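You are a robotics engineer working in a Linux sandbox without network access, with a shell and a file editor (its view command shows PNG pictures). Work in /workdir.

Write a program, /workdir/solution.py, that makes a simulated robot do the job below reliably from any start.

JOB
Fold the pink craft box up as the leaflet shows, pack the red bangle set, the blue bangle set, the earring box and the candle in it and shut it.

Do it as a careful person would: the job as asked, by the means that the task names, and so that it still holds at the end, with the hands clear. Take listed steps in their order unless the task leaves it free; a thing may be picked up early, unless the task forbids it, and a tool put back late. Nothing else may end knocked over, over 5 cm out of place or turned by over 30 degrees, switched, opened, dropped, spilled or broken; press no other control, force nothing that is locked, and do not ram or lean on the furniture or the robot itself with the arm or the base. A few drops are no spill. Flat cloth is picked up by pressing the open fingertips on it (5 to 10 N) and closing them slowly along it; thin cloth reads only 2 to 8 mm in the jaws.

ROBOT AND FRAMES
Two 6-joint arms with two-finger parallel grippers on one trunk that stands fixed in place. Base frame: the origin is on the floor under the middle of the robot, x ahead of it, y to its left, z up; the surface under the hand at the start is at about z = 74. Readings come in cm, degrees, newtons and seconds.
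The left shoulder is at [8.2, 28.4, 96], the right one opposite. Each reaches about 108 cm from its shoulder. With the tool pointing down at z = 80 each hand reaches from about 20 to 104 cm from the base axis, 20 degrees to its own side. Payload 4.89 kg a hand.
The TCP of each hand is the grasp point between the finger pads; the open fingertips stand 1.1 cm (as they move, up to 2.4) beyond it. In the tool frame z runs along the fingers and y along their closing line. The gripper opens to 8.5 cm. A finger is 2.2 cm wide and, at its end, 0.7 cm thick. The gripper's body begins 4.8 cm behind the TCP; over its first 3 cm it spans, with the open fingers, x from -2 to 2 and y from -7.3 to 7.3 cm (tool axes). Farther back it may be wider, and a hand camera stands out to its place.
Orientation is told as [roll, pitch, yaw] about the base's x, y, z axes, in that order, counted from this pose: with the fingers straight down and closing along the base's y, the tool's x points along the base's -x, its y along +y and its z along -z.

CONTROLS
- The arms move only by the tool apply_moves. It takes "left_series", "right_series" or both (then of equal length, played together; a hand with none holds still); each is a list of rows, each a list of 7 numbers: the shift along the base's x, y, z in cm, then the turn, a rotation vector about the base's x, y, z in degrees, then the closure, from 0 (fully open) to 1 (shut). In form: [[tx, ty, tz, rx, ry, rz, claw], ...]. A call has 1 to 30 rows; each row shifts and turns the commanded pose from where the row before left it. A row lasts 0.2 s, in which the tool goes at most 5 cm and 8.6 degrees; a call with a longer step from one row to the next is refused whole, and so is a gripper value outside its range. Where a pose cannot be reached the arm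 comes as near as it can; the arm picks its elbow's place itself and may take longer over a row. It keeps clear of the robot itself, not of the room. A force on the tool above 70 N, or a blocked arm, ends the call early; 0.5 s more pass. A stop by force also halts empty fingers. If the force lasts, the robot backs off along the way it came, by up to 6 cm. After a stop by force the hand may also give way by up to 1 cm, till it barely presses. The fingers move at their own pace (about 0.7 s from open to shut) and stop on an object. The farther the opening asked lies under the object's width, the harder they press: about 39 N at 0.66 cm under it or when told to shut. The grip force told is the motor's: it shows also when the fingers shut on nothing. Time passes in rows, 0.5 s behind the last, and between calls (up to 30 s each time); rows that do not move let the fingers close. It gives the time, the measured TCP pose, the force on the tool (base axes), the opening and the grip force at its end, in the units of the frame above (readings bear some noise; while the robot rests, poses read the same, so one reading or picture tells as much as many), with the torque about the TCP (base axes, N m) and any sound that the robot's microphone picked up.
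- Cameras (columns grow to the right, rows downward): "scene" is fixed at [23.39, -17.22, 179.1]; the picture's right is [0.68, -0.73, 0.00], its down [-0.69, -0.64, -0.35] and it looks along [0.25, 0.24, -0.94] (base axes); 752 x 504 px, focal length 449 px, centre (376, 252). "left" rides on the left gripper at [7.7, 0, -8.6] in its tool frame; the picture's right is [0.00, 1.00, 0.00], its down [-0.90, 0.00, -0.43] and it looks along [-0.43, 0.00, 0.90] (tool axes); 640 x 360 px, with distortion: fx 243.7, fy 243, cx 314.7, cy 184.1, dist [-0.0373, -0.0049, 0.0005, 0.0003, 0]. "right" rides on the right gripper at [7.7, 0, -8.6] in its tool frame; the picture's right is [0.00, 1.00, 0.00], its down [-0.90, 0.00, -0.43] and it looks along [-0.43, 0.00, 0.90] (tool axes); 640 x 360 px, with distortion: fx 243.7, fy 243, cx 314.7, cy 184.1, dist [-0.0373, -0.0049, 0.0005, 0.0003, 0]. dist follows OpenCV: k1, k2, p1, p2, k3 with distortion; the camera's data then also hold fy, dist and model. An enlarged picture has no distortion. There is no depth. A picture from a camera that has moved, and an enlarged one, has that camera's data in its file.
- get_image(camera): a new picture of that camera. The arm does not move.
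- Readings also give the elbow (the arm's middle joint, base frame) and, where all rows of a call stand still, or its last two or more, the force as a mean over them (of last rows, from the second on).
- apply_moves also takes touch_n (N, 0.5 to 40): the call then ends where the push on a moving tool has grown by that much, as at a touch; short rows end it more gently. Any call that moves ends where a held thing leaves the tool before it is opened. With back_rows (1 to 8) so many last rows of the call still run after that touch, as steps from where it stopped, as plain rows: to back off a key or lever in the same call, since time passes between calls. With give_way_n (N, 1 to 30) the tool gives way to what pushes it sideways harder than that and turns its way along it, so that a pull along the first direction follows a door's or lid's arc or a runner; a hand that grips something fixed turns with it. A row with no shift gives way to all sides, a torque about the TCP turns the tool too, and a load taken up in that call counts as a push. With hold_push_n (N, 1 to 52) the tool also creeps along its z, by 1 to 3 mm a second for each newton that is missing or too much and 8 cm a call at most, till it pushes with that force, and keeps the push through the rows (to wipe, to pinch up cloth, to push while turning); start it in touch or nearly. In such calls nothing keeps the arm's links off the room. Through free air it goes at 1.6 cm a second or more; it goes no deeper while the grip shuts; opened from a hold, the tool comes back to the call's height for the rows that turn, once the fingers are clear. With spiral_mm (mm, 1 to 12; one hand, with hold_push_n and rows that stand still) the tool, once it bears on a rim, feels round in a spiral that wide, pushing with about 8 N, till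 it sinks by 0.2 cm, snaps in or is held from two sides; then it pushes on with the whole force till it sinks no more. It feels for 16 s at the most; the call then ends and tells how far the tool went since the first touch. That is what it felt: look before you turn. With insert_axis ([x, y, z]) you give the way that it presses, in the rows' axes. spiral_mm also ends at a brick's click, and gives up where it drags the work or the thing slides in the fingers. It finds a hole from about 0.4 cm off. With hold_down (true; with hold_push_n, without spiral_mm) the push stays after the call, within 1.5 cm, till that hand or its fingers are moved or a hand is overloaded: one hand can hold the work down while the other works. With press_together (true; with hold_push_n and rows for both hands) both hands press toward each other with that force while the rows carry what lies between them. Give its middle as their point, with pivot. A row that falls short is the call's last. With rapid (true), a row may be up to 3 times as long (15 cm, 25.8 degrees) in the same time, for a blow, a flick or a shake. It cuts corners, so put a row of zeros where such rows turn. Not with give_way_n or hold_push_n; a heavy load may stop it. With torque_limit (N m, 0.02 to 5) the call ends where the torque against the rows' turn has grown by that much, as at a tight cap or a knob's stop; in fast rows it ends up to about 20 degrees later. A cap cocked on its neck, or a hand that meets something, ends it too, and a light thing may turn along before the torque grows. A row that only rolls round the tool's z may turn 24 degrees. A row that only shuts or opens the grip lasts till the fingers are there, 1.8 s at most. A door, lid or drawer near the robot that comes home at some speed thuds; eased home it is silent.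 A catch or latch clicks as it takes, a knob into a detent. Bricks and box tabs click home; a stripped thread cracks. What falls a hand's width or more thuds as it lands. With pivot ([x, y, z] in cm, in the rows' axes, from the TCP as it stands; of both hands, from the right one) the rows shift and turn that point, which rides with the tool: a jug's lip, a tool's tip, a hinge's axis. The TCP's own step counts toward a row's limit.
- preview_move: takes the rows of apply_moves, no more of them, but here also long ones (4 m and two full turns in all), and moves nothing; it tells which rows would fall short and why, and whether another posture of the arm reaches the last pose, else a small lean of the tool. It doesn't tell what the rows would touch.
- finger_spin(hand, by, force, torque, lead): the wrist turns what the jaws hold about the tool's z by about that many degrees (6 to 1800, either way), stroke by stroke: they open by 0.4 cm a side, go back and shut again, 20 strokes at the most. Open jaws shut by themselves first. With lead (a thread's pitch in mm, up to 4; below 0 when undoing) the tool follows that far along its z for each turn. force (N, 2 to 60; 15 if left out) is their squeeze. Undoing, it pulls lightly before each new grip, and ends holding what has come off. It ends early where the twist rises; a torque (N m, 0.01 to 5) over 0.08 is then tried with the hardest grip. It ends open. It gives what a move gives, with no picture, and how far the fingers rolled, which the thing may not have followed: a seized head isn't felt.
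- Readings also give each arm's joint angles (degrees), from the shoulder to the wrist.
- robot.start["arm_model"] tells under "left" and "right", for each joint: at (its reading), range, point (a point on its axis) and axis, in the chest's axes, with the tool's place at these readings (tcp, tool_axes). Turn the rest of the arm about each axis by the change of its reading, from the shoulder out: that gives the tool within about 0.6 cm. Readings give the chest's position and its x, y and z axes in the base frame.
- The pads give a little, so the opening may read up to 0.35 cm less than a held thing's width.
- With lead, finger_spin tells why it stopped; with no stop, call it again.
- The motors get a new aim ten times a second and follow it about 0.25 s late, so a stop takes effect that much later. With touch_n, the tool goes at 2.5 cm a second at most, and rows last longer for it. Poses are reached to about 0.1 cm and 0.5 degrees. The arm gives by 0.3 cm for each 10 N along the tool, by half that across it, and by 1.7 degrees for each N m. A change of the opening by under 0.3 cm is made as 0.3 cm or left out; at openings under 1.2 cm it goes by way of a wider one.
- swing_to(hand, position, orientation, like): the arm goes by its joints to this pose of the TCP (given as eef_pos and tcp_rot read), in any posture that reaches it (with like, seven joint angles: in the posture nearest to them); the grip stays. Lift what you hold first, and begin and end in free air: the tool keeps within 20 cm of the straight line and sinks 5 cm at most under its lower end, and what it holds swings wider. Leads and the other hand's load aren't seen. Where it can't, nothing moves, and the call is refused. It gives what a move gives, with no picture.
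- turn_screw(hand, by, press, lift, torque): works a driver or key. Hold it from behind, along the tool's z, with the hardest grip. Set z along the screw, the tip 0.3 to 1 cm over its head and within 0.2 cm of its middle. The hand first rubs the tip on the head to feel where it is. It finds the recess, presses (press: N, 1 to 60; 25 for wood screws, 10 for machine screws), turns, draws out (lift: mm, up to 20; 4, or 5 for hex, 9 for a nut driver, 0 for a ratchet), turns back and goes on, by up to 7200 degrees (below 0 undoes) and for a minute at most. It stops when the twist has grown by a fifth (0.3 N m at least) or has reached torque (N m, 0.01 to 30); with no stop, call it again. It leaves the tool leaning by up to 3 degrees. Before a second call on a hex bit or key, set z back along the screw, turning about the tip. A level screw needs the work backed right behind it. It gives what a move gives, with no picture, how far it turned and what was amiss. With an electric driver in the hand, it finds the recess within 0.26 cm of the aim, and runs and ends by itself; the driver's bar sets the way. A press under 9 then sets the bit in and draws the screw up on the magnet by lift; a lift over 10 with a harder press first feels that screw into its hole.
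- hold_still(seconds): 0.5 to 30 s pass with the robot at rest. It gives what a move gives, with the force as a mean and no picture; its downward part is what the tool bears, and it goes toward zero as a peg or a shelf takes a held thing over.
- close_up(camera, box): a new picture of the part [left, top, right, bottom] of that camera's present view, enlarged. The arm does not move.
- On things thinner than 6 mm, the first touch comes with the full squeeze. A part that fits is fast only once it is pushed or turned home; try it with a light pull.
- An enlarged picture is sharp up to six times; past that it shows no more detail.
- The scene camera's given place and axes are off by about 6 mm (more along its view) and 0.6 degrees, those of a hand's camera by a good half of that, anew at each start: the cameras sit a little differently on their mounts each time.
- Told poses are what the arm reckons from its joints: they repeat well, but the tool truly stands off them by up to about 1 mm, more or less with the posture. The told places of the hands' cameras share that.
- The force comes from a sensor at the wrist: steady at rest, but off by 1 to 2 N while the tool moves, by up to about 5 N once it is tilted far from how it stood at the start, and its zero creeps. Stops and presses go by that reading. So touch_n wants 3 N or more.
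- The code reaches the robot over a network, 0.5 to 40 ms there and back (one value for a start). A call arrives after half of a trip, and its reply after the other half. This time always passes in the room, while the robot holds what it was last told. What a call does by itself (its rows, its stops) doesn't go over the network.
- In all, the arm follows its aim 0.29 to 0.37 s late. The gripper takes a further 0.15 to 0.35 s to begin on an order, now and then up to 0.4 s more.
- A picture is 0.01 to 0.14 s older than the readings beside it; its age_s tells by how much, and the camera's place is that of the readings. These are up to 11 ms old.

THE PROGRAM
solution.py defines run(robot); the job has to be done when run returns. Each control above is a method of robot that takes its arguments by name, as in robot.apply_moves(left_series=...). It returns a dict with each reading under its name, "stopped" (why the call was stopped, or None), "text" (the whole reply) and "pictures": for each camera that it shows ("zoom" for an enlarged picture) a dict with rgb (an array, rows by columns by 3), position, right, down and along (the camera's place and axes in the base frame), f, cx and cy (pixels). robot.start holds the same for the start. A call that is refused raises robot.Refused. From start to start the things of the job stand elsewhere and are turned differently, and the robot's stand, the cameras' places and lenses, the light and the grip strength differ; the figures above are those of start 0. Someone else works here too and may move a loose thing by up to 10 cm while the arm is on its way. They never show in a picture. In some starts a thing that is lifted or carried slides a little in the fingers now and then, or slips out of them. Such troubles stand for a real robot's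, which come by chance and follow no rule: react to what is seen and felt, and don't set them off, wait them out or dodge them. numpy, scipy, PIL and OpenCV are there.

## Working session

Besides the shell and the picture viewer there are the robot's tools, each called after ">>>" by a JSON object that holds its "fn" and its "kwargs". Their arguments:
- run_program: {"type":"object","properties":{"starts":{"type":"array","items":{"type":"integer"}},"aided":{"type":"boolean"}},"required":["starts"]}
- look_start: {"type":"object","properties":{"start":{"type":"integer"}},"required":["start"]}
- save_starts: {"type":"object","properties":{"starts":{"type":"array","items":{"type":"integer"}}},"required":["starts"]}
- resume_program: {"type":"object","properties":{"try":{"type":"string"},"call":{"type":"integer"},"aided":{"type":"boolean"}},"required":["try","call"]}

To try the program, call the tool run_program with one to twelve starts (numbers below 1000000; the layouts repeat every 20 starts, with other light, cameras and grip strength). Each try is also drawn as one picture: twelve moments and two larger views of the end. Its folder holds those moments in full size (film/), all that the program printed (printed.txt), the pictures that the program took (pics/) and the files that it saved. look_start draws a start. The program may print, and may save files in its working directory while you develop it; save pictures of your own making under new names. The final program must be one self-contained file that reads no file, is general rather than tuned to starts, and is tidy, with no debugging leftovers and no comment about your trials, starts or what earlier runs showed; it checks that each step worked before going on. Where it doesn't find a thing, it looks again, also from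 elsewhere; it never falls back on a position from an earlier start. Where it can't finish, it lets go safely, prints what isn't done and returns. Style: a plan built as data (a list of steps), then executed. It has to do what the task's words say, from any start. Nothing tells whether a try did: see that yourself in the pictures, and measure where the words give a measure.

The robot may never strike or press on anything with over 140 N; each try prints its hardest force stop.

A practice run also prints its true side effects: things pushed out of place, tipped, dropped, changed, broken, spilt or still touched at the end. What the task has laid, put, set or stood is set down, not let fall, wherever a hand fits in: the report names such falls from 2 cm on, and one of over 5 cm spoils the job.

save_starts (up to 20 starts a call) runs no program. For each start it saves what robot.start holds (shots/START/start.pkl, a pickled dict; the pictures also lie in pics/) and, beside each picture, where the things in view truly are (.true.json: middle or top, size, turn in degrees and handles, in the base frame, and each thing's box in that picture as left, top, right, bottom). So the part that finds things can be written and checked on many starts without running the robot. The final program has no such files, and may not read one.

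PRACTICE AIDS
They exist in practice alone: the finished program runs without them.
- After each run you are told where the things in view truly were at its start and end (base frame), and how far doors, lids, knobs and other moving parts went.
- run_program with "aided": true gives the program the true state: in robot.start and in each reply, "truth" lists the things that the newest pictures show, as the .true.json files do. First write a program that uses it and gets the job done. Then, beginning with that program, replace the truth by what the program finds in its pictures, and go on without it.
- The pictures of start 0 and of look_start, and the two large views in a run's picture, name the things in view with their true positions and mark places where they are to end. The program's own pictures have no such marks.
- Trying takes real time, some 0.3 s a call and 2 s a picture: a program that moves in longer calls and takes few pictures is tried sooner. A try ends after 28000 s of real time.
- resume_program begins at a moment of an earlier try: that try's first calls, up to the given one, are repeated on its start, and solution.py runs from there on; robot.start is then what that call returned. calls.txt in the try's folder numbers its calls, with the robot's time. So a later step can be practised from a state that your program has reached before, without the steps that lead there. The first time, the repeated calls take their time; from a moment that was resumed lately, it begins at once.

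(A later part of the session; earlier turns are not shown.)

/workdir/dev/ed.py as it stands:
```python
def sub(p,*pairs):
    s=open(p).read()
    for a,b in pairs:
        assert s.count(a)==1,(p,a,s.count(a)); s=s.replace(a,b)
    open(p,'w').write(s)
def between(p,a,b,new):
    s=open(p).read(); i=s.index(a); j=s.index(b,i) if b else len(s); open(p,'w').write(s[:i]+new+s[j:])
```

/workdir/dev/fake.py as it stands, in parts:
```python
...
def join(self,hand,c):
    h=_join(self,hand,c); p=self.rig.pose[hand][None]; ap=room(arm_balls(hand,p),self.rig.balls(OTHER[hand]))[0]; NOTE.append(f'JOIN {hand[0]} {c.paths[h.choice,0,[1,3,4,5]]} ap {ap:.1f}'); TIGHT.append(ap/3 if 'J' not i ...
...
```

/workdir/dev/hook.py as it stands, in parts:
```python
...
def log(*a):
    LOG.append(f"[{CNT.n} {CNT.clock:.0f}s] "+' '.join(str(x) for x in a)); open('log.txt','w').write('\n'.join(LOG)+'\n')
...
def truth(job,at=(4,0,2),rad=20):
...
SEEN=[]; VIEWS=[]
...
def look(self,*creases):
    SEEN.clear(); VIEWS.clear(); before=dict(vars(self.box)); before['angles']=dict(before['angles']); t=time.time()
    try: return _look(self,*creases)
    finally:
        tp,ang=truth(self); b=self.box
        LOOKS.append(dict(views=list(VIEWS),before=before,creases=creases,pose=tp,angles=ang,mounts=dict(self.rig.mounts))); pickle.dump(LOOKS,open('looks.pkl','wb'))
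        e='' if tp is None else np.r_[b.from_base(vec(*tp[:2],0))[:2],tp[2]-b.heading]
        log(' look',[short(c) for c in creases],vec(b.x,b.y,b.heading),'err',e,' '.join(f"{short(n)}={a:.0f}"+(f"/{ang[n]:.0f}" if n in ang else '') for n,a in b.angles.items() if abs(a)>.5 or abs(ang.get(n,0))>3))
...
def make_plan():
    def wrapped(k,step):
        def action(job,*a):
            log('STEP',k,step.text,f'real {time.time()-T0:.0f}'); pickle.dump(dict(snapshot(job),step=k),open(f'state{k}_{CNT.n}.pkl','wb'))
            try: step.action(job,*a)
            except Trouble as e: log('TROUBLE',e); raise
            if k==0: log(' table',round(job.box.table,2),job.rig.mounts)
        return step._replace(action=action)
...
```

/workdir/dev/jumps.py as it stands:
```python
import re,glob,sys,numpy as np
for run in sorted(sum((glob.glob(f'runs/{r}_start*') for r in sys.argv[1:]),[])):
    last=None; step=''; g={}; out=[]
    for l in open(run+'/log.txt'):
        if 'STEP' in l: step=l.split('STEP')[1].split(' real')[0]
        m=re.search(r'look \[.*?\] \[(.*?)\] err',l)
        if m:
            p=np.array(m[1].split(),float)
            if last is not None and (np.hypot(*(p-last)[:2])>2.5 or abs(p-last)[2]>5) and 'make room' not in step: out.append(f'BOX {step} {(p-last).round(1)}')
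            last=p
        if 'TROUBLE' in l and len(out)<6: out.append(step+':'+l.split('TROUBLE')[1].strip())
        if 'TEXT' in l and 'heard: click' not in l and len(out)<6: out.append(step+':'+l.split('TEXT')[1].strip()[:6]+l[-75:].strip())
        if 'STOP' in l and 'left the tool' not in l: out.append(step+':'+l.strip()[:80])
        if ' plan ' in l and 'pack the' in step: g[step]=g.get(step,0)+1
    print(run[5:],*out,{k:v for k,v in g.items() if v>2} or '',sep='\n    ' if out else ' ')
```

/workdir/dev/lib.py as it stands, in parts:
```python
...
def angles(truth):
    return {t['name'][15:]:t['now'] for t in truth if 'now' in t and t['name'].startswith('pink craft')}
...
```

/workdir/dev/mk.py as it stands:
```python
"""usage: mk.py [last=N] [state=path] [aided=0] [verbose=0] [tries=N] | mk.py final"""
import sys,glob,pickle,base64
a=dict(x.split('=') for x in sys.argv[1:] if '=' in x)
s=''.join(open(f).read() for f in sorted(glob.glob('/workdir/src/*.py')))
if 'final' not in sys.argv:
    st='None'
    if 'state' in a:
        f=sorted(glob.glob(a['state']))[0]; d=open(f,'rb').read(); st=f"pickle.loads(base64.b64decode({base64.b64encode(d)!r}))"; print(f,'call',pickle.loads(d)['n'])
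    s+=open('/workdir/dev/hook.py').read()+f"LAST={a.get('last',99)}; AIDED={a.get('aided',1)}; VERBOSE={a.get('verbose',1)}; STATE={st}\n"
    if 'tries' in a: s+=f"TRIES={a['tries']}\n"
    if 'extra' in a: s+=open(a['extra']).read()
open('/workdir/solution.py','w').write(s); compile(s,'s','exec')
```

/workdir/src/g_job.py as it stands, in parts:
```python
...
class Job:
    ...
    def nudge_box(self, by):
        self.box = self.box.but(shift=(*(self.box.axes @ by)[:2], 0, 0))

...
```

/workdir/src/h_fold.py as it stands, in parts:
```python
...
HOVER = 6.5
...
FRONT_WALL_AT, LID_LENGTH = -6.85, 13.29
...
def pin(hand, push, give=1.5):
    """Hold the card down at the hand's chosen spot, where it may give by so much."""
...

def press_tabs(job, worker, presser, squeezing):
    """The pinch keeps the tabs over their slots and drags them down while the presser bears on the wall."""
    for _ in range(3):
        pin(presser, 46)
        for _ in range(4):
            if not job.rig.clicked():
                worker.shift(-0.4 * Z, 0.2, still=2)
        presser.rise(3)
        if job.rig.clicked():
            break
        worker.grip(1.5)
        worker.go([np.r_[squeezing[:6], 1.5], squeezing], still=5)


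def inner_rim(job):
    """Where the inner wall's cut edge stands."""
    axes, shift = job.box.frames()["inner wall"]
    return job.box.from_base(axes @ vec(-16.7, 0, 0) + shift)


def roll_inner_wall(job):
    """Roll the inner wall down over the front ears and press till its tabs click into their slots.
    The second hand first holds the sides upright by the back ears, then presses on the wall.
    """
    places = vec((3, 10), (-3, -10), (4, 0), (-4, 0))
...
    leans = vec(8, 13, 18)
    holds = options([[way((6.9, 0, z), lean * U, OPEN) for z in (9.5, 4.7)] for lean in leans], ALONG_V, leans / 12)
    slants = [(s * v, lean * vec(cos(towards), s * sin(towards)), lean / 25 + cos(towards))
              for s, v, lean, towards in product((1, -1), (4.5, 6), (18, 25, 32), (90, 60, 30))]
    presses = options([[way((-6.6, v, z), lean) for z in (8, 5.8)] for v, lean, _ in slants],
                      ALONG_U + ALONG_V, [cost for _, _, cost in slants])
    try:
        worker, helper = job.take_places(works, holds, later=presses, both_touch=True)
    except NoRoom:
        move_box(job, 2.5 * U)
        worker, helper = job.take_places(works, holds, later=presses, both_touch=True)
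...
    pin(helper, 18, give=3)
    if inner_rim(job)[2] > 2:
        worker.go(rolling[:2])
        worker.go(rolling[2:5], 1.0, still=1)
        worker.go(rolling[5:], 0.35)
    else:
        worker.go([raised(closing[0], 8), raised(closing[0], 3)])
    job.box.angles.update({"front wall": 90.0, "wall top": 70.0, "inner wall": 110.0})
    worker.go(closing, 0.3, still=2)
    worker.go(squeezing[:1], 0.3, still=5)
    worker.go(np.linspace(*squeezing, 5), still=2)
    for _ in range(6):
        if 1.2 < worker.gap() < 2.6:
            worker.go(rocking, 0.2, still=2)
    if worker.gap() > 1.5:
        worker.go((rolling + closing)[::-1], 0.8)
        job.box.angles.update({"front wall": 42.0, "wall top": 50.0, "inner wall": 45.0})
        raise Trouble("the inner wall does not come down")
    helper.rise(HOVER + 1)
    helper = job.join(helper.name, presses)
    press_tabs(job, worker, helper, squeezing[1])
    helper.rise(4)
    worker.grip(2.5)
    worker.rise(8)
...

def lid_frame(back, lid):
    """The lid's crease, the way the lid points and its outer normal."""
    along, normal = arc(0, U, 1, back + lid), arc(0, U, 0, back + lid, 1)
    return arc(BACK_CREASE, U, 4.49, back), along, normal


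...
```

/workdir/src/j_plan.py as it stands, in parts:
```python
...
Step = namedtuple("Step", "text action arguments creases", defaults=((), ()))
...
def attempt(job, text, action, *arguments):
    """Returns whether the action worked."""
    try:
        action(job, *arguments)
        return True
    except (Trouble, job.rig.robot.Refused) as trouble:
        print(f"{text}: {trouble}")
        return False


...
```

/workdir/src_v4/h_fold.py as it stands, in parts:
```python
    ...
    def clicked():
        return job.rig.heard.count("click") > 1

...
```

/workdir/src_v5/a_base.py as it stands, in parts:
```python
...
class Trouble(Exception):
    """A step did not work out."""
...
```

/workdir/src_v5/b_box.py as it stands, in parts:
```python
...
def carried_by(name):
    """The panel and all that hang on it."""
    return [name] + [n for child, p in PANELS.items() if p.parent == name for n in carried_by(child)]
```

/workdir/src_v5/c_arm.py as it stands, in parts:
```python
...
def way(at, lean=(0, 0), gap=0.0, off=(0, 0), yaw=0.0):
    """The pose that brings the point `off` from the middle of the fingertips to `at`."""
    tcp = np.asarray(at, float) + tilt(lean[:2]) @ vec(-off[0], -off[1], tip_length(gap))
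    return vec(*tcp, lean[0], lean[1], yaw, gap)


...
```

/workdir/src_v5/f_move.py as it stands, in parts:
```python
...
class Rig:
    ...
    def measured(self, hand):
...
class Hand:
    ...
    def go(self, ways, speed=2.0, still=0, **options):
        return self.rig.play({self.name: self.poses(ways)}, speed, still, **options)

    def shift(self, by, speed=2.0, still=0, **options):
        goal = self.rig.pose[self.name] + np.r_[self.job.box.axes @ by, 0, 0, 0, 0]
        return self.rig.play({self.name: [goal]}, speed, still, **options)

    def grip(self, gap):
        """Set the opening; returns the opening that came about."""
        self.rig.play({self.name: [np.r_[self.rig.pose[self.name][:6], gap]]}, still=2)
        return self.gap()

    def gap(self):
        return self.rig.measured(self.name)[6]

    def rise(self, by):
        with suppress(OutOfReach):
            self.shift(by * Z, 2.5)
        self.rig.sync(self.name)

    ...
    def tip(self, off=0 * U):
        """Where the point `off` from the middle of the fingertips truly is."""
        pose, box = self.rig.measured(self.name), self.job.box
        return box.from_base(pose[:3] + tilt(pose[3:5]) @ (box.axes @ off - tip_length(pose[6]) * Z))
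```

View /workdir/runs/060_start45/film/08_279s.png

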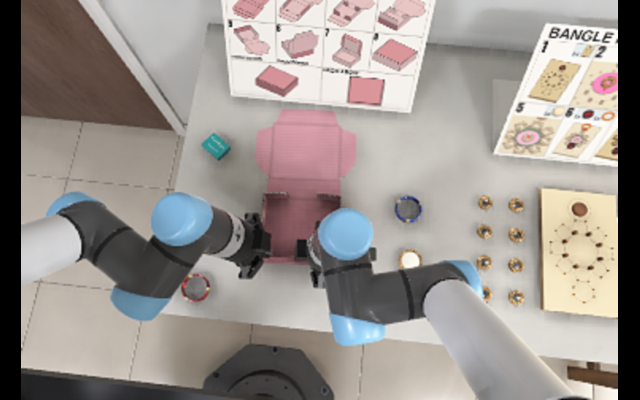

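```bash
cd /workdir && cat > /tmp/x4.py <<'E'
def exp(job):
    r=CNT
    r.get_image(camera='left'); r.close_up(camera='left',box=[240,170,400,290])
    r.get_image(camera='right'); 
    SEEN.clear(); log(truth(job)); log(job.rig.measured('left'), job.rig.measured('right'))
def make_plan(): return [Step('exp',exp)]
E
python dev/mk.py 'state=runs/060_start45/state7_117*' tries=1 extra=/tmp/x4.py
```

```text
runs/060_start45/state7_117.pkl call 117
```

>>> {"fn": "resume_program", "kwargs": {"try": "060_start45", "call": 138, "aided": true}}

```text
start 45: the program ran to its end; ended at 268 s after 5 calls; force stops 0; side effects: craft box front is still touched; craft box inner is still touched; craft box roll is still touched; picture: runs/061_start45/film.png
truly, at the start (base frame, cm): pink craft box middle [49.8, -9.0, 74.1], turned -87.0 degrees; bangle set middle [35.6, 11.1, 74.9], turned -89.0 degrees; pink craft box inside top [50.0, -9.0, 74.3], turned -87.0 degrees; bangle set middle [57.1, -31.7, 74.9], turned 58.0 degrees; earring box middle [67.0, 12.1, 74.9], turned -125.0 degrees; candle middle [45.9, -32.7, 74.9], turned 6.0 degrees; pearl coil middle [60.6, -48.4, 74.5], turned 170.0 degrees; pearl coil middle [54.0, -48.4, 74.5], turned 40.0 degrees; pearl coil middle [60.6, -55.0, 74.5], turned -80.0 degrees; pink craft box right back ear middle [59.8, -18.9, 74.1], turned to 0.0 degrees (shut 90.0, open 0.0); pink craft box left back ear middle [58.5, 1.9, 74.1], turned to 0.0 degrees (shut 90.0, open 0.0); pink craft box left lid wing middle [67.8, 1.4, 74.1], turned to 0.0 degrees (shut 90.0, open 0.0); pearl coil middle [47.4, -48.4, 74.5], turned 110.0 degrees; pink craft box right lid wing middle [68.9, -17.3, 74.1],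 turned to 0.0 degrees (shut 90.0, open 0.0); pearl coil middle [54.0, -55.0, 74.5], turned -150.0 degrees; pink craft box right side middle [50.4, -19.4, 74.1], turned to 0.0 degrees (shut 90.0, open 0.0)
truly, at the end (base frame, cm): pink craft box middle [50.3, -9.2, 74.2], turned -86.0 degrees; bangle set middle [35.6, 11.1, 74.9], turned -89.0 degrees; pink craft box inside top [50.4, -9.2, 74.3], turned -86.0 degrees; bangle set middle [57.1, -31.7, 74.9], turned 58.0 degrees; earring box middle [67.0, 12.1, 74.9], turned -125.0 degrees; candle middle [45.9, -32.7, 74.9], turned 6.0 degrees; pink craft box wall top middle [43.5, -9.7, 78.8], turned to 62.0 degrees (shut 90.0, open 0.0); pink craft box inner wall middle [43.7, -9.7, 76.7], turned to 117.6 degrees (shut 90.0, open 0.0); pink craft box front wall middle [43.1, -9.7, 76.4], turned to 90.5 degrees (shut 90.0, open 0.0); pink craft box left side middle [49.7, -1.2, 76.4], turned to 92.0 degrees (shut 90.0, open 0.0); pink craft box right side middle [50.8, -17.3, 76.4], turned to 92.0 degrees (shut 90.0, open 0.0); pink craft box left back ear middle [56.9, -3.2, 76.3], turned to 85.2 degrees (shut 90.0, open 0.0); pink craft box right back ear middle [57.7, -14.2, 76.4], turned to 84.2 degrees (shut 90.0, open 0.0); pink craft box back wall middle [59.7, -8.5, 74.2], turned to -0.4 degrees (shut 90.0, open 0.0); pink craft box left lid wing middle [68.1, 1.5, 74.2], turned to 0.0 degrees (shut 90.0, open 0.0); pink craft box lid middle [68.5, -7.9, 74.2], turned to 0.1 degrees (shut 90.0, open 0.0)
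truly, parts that move: pink craft box right back ear turns from 90 (shut) to 0 (open) degrees: 0 at the start, -7.5 to 153.1 on the way, 84.2 at the end; pink craft box left back ear turns from 90 (shut) to 0 (open) degrees: 0 at the start, -9.4 to 153.8 on the way, 85.2 at the end; pink craft box left lid wing turns from 90 (shut) to 0 (open) degrees: 0 at the start, 0 to 0 on the way, 0 at the end; pink craft box right lid wing turns from 90 (shut) to 0 (open) degrees: 0 at the start, 0 to 0 on the way, -0 at the end; pink craft box right side turns from 90 (shut) to 0 (open) degrees: 0 at the start, 0 to 138.3 on the way, 92 at the end; pink craft box right front ear turns from 90 (shut) to 0 (open) degrees: -0 at the start, -7.5 to 128.1 on the way, 89.9 at the end; pink craft box front wall turns from 90 (shut) to 0 (open) degrees: -0 at the start, -0 to 90.8 on the way, 90.5 at the end; pink craft box wall top turns from 90 (shut) to 0 (open) degrees: -0 at the start, -0 to 62 on the way, 62 at the end
The box is folded, packed and shut.
```

```bash
cd /workdir && cat runs/061_start45/log.txt; ls runs/061_start45/pics
```

```text
[122 267s] (array([50.26, -9.2 ,  4.  ]), {'wall top': 62.0, 'inner wall': 117.6, 'front wall': 90.5, 'left side': 92.0, 'right side': 92.0, 'left back ear': 85.2, 'right back ear': 84.2, 'back wall': -0.4, 'left wing': 0.0, 'lid': 0.1})
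[122 267s] [ 43.99  -2.79  80.93  -1.32  18.56 -87.13   0.  ] [ 43.7  -13.02  78.41   1.14  -9.65  93.84   0.91]
[122 267s] END real 438
171_scene.json
171_scene.png
172_left.json
172_left.png
173_zoom.json
173_zoom.png
174_right.json
174_right.png
175_zoom.json
175_zoom.png
```

```bash
cd /workdir && python - <<'E'
from PIL import Image
a=Image.open('runs/061_start45/pics/172_left.png');b=Image.open('runs/061_start45/pics/173_zoom.png')
print(a.size,b.size)
im=Image.new('RGB',(a.width+b.width,max(a.height,b.height)));im.paste(a,(0,0));im.paste(b,(a.width,0));im.save('/tmp/v.png')
E
```

```text
(640, 360) (640, 358)
```

View /tmp/v.png

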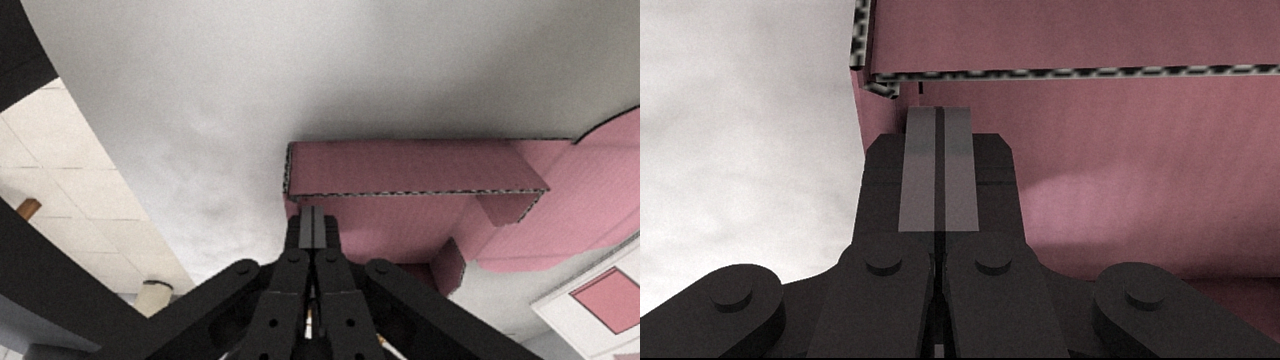

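```bash
cd /workdir && python - <<'E'
exec(open('dev/ed.py').read())
between('src/h_fold.py','def press_tabs(','def inner_rim','''def squeeze_wall(worker, squeezing, rocking):
    worker.go(squeezing[:1], 0.3, still=5)
    worker.go(np.linspace(*squeezing, 5), still=2)
    for _ in range(6):
        if 1.2 < worker.gap() < 2.6:
            worker.go(rocking, 0.2, still=2)
    if worker.gap() > 1.5:
        raise Trouble("the inner wall does not come down")
    worker.job.nudge_box((worker.tip()[0] - FRONT_WALL_AT) * U)


def press_tabs(job, worker, presser, squeezing):
    """The pinch keeps the tabs over their slots and drags them down while the presser bears on the wall."""
    for _ in range(4):
        with suppress(Trouble):
            pin(presser, 46)
            for _ in range(4):
                if not job.rig.clicked():
                    worker.shift(-0.4 * Z, 0.2, still=2)
        presser.rise(3)
        if job.rig.clicked():
            return
        worker.grip(1.5)
        worker.go([np.r_[squeezing[:6], 1.5], squeezing], still=5)
    raise Trouble("the tabs do not click home")


''')
between('src/h_fold.py','''    worker.go(squeezing[:1], 0.3, still=5)
    worker.go(np.linspace(*squeezing, 5), still=2)
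    for _ in range(6):
        if 1.2 < worker.gap() < 2.6:
            worker.go(rocking, 0.2, still=2)
    if worker.gap() > 1.5:
        worker.go((''','def lid_frame','''    try:
        squeeze_wall(worker, squeezing, rocking)
        helper.rise(HOVER + 1)
        helper = job.join(helper.name, presses)
        press_tabs(job, worker, helper, squeezing[1])
    except Trouble:
        worker.go((rolling + closing)[::-1], 0.8)
        job.box.angles.update({"front wall": 42.0, "wall top": 50.0, "inner wall": 45.0})
        raise
    helper.rise(4)
    worker.grip(2.5)
    worker.rise(8)


def lock_front(job):
    if not job.rig.clicked():
        roll_inner_wall(job)
    square = dict.fromkeys(["front wall", "wall top", "inner wall", *carried_by("left side")[:2],
                            *carried_by("right side")[:2]], 90.0)
    job.box.angles.update(square)
    if job.look("front wall")[0] < 80:
        job.rig.heard = ""
        raise Trouble("the front wall does not stay locked")
    job.locked = square


''')
sub('src/h_fold.py',('way((-6.6, v, z), lean) for z in (8, 5.8)','way((-6.75, v, z), lean) for z in (8, 5.8)'))
sub('src/j_plan.py',('except (Trouble, job.rig.robot.Refused) as trouble','except (Trouble, ValueError, job.rig.robot.Refused) as trouble'))
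sub('dev/hook.py',("except Trouble as e: log('TROUBLE',e); raise","except Trouble as e: log('TROUBLE',e); raise\n            except Exception: log('TROUBLE',traceback.format_exc()); raise"))
E
sed -n '/^def roll_inner_wall/,/^def lid_frame/p' src/h_fold.py; python dev/mk.py 'state=runs/060_start45/state7_117*'
```

```text
def roll_inner_wall(job):
    """Roll the inner wall down over the front ears and press till its tabs click into their slots.

    The second hand first holds the sides upright by the back ears, then presses on the wall.
    """
    places = vec((3, 10), (-3, -10), (4, 0), (-4, 0))
    works = options([np.vstack(rolling_ways(*place, inner_rim(job))[:3]) for place in places], ALONG_U, (0, 0, 1, 1))
    leans = vec(8, 13, 18)
    holds = options([[way((6.9, 0, z), lean * U, OPEN) for z in (9.5, 4.7)] for lean in leans], ALONG_V, leans / 12)
    slants = [(s * v, lean * vec(cos(towards), s * sin(towards)), lean / 25 + cos(towards))
              for s, v, lean, towards in product((1, -1), (4.5, 6), (18, 25, 32), (90, 60, 30))]
    presses = options([[way((-6.75, v, z), lean) for z in (8, 5.8)] for v, lean, _ in slants],
                      ALONG_U + ALONG_V, [cost for _, _, cost in slants])
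    try:
        worker, helper = job.take_places(works, holds, later=presses, both_touch=True)
    except NoRoom:
        move_box(job, 2.5 * U)
        worker, helper = job.take_places(works, holds, later=presses, both_touch=True)
    rolling, closing, squeezing, rocking = rolling_ways(*places[worker.choice % len(places)], inner_rim(job))
    pin(helper, 18, give=3)
    if inner_rim(job)[2] > 2:
        worker.go(rolling[:2])
        worker.go(rolling[2:5], 1.0, still=1)
        worker.go(rolling[5:], 0.35)
    else:
        worker.go([raised(closing[0], 8), raised(closing[0], 3)])
    job.box.angles.update({"front wall": 90.0, "wall top": 70.0, "inner wall": 110.0})
    worker.go(closing, 0.3, still=2)
    try:
        squeeze_wall(worker, squeezing, rocking)
        helper.rise(HOVER + 1)
        helper = job.join(helper.name, presses)
        press_tabs(job, worker, helper, squeezing[1])
    except Trouble:
        worker.go((rolling + closing)[::-1], 0.8)
        job.box.angles.update({"front wall": 42.0, "wall top": 50.0, "inner wall": 45.0})
        raise
    helper.rise(4)
    worker.grip(2.5)
    worker.rise(8)


def lock_front(job):
    if not job.rig.clicked():
        roll_inner_wall(job)
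    square = dict.fromkeys(["front wall", "wall top", "inner wall", *carried_by("left side")[:2],
                            *carried_by("right side")[:2]], 90.0)
    job.box.angles.update(square)
    if job.look("front wall")[0] < 80:
        job.rig.heard = ""
        raise Trouble("the front wall does not stay locked")
    job.locked = square


def lid_frame(back, lid):
runs/060_start45/state7_117.pkl call 117
```

>>> {"fn": "resume_program", "kwargs": {"try": "060_start45", "call": 117, "aided": true}}

```text
start 45: the program ran to its end; ended at 607 s after 225 calls; force stops 0; side effects: none; picture: runs/062_start45/film.png
truly, at the start (base frame, cm): pink craft box middle [49.8, -9.0, 74.1], turned -87.0 degrees; bangle set middle [35.6, 11.1, 74.9], turned -89.0 degrees; pink craft box inside top [50.0, -9.0, 74.3], turned -87.0 degrees; bangle set middle [57.1, -31.7, 74.9], turned 58.0 degrees; earring box middle [67.0, 12.1, 74.9], turned -125.0 degrees; candle middle [45.9, -32.7, 74.9], turned 6.0 degrees; pearl coil middle [60.6, -48.4, 74.5], turned 170.0 degrees; pearl coil middle [54.0, -48.4, 74.5], turned 40.0 degrees; pearl coil middle [60.6, -55.0, 74.5], turned -80.0 degrees; pink craft box right back ear middle [59.8, -18.9, 74.1], turned to 0.0 degrees (shut 90.0, open 0.0); pink craft box left back ear middle [58.5, 1.9, 74.1], turned to 0.0 degrees (shut 90.0, open 0.0); pink craft box left lid wing middle [67.8, 1.4, 74.1], turned to 0.0 degrees (shut 90.0, open 0.0); pearl coil middle [47.4, -48.4, 74.5], turned 110.0 degrees; pink craft box right lid wing middle [68.9, -17.3, 74.1], turned to 0.0 degrees (shut 90.0, open 0.0); pearl coil middle [54.0, -55.0, 74.5], turned -150.0 degrees; pink craft box right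 side middle [50.4, -19.4, 74.1], turned to 0.0 degrees (shut 90.0, open 0.0)
truly, at the end (base frame, cm): pink craft box middle [46.3, -9.9, 74.1], turned -89.0 degrees; pink craft box inside top [46.5, -9.9, 74.3], turned -89.0 degrees; pink craft box right side middle [46.5, -18.0, 76.4], turned to 90.4 degrees (shut 90.0, open 0.0); pink craft box right lid wing middle [47.0, -17.5, 76.6], turned to 94.2 degrees (shut 90.0, open 0.0); pearl coil middle [40.8, -48.4, 74.5], turned -50.0 degrees; pearl coil middle [47.4, -48.4, 74.5], turned 110.0 degrees; pink craft box wall top middle [39.5, -10.0, 78.7], turned to 89.8 degrees (shut 90.0, open 0.0); pearl coil middle [54.0, -48.4, 74.5], turned 40.0 degrees; pink craft box lid middle [47.0, -9.9, 78.3], turned to 95.4 degrees (shut 90.0, open 0.0); pink craft box front wall middle [39.2, -10.0, 76.4], turned to 89.4 degrees (shut 90.0, open 0.0); pink craft box lid flap middle [40.3, -10.0, 76.2], turned to 84.2 degrees (shut 90.0, open 0.0); pearl coil middle [40.8, -55.0, 74.5], turned 80.0 degrees; pearl coil middle [47.4, -55.0, 74.5], turned 5.0 degrees; pearl coil middle [60.6, -48.4, 74.5], turned 170.0 degrees; pink craft box back wall middle [53.6, -9.8, 76.4], turned to 87.4 degrees (shut 90.0, open 0.0); pearl coil middle [54.0, -55.0, 74.5], turned -150.0 degrees
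truly, parts that move: pink craft box right back ear turns from 90 (shut) to 0 (open) degrees: 0 at the start, -7.5 to 153.1 on the way, 89.4 at the end; pink craft box left back ear turns from 90 (shut) to 0 (open) degrees: 0 at the start, -9.4 to 153.8 on the way, 89.4 at the end; pink craft box left lid wing turns from 90 (shut) to 0 (open) degrees: 0 at the start, 0 to 172 on the way, 94 at the end; pink craft box right lid wing turns from 90 (shut) to 0 (open) degrees: 0 at the start, 0 to 172 on the way, 94.2 at the end; pink craft box right side turns from 90 (shut) to 0 (open) degrees: 0 at the start, 0 to 138.3 on the way, 90.4 at the end; pink craft box right front ear turns from 90 (shut) to 0 (open) degrees: -0 at the start, -7.5 to 128.1 on the way, 89.6 at the end; pink craft box front wall turns from 90 (shut) to 0 (open) degrees: -0 at the start, -0 to 90.8 on the way, 89.4 at the end; pink craft box wall top turns from 90 (shut) to 0 (open) degrees: -0 at the start, -0 to 93.7 on the way, 89.8 at the end
The box is folded, packed and shut.
```

```bash
cd /workdir && r=runs/062_start45; awk '/STEP 7/{f=1} /STEP 8/{f=0} f' $r/log.txt | grep -v ' gift' | cut -c1-150 | tail -n 18; python dev/jumps.py 062
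```

```text
[131 251s]    mv r 2 [-6.27 -3.36  4.4 ] F [-0.7  -0.06  2.2 ] w 2.28 13.5
[132 252s]    mv r 1 [-6.26 -3.36  4.44] F [1.11 0.14 5.3 ] w 2.32 3.3
[133 254s]    mv r 7 [-6.56 -3.35  4.55] F [1.43 0.52 3.3 ] w 1.6 26.7
[134 256s]    mv r 7 [-6.87 -3.39  4.47] F [-3.1   0.17  5.2 ] w 1.01 25.6
[135 258s]    mv l 4 [7.06 0.04 9.75] F [-0.27  0.52 -0.6 ] w 8.51 0.0
[136 263s]    mv l 18 [-6.77  6.68 10.23] F [-0.37  0.62  0.1 ] w 0.0 34.3
[137 264s]    mv l 3 [-6.77  6.66  8.11] F [-0.49  0.23  0.2 ] w 0.0 35.2
[138 266s]    mv l 6 [-6.69  6.67  7.53] F [-9.53  5.04 45.1 ] w 0.0 33.0
[139 268s]    mv r 5 [-6.73 -3.45  4.31] F [-0.16 -1.09 12.4 ] w 0.91 33.0
[140 269s]    mv r 5 [-6.73 -3.45  4.28] F [-2.06 -0.99 20.4 ] w 0.91 33.0
[141 271s]    mv r 5 [-6.76 -3.45  4.23] F [-5.11 -1.82 31.6 ] w 0.97 33.1
[142 273s] TEXT heard: click, click
[142 273s]    mv r 5 [-6.7  -3.44  3.99] F [-6.05 -2.56 33.7 ] w 0.97 34.4
[143 274s]    mv l 2 [-6.81  6.77  8.38] F [-0.48  0.33  0.6 ] w 0.0 35.0
[144 275s]    mv l 2 [-6.76  6.71 12.44] F [-0.38  0.32 -0.1 ] w 0.0 34.5
[145 277s]    mv r 3 [-6.68 -3.45  3.99] F [-0.62 -0.37 -0.2 ] w 2.53 0.1
[146 278s]    mv r 4 [-6.76 -3.43 10.74] F [-0.39  0.12 -0.1 ] w 2.53 0.0
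[149 278s]  look ['fw'] [50.6  -9.12  2.86] err [-0.12 -0.03  0.05] fw=89/89 wt=90/92 iw=90/87 ls=92/92 lfe=90/90 lbe=87/88 rs=91/91 rfe=90/90 rbe=86/
062_start45 
```

```bash
cd /workdir && ls && ls src dev && wc -l src/*.py && awk 'length>120{print FILENAME": "FNR}' src/*.py
```

```text
dev
geo.py
pics
rect.py
runs
shots
solution.py
src
src_v1
src_v2
src_v3
src_v4
src_v5
start0
summ.py
dev:
dbg.py
e1.py
e10.py
e11.py
e12.py
e13.py
e14.py
e15.py
e2.py
e3.py
e4.py
e5.py
e6.py
e7.py
e8.py
e9.py
ed.py
fake.py
fk.sh
fk2.sh
holds.py
hook.py
jumps.py
lib.py
mk.py
mk.sh
mont.py
p.sh
pm.py
rect.py
regift.py
replay.py
sum.sh
t_arm.py
t_cal.py
t_col.py
t_gift.py
t_rect.py
t_see.py
top.py
x1.py
x2.py
xlib.py

src:
a_base.py
b_box.py
c_arm.py
d_see.py
e_gift.py
f_move.py
g_job.py
h_fold.py
i_pack.py
j_plan.py
   73 src/a_base.py
  154 src/b_box.py
   96 src/c_arm.py
  212 src/d_see.py
   97 src/e_gift.py
  123 src/f_move.py
  259 src/g_job.py
  477 src/h_fold.py
  178 src/i_pack.py
   96 src/j_plan.py
 1765 total
```

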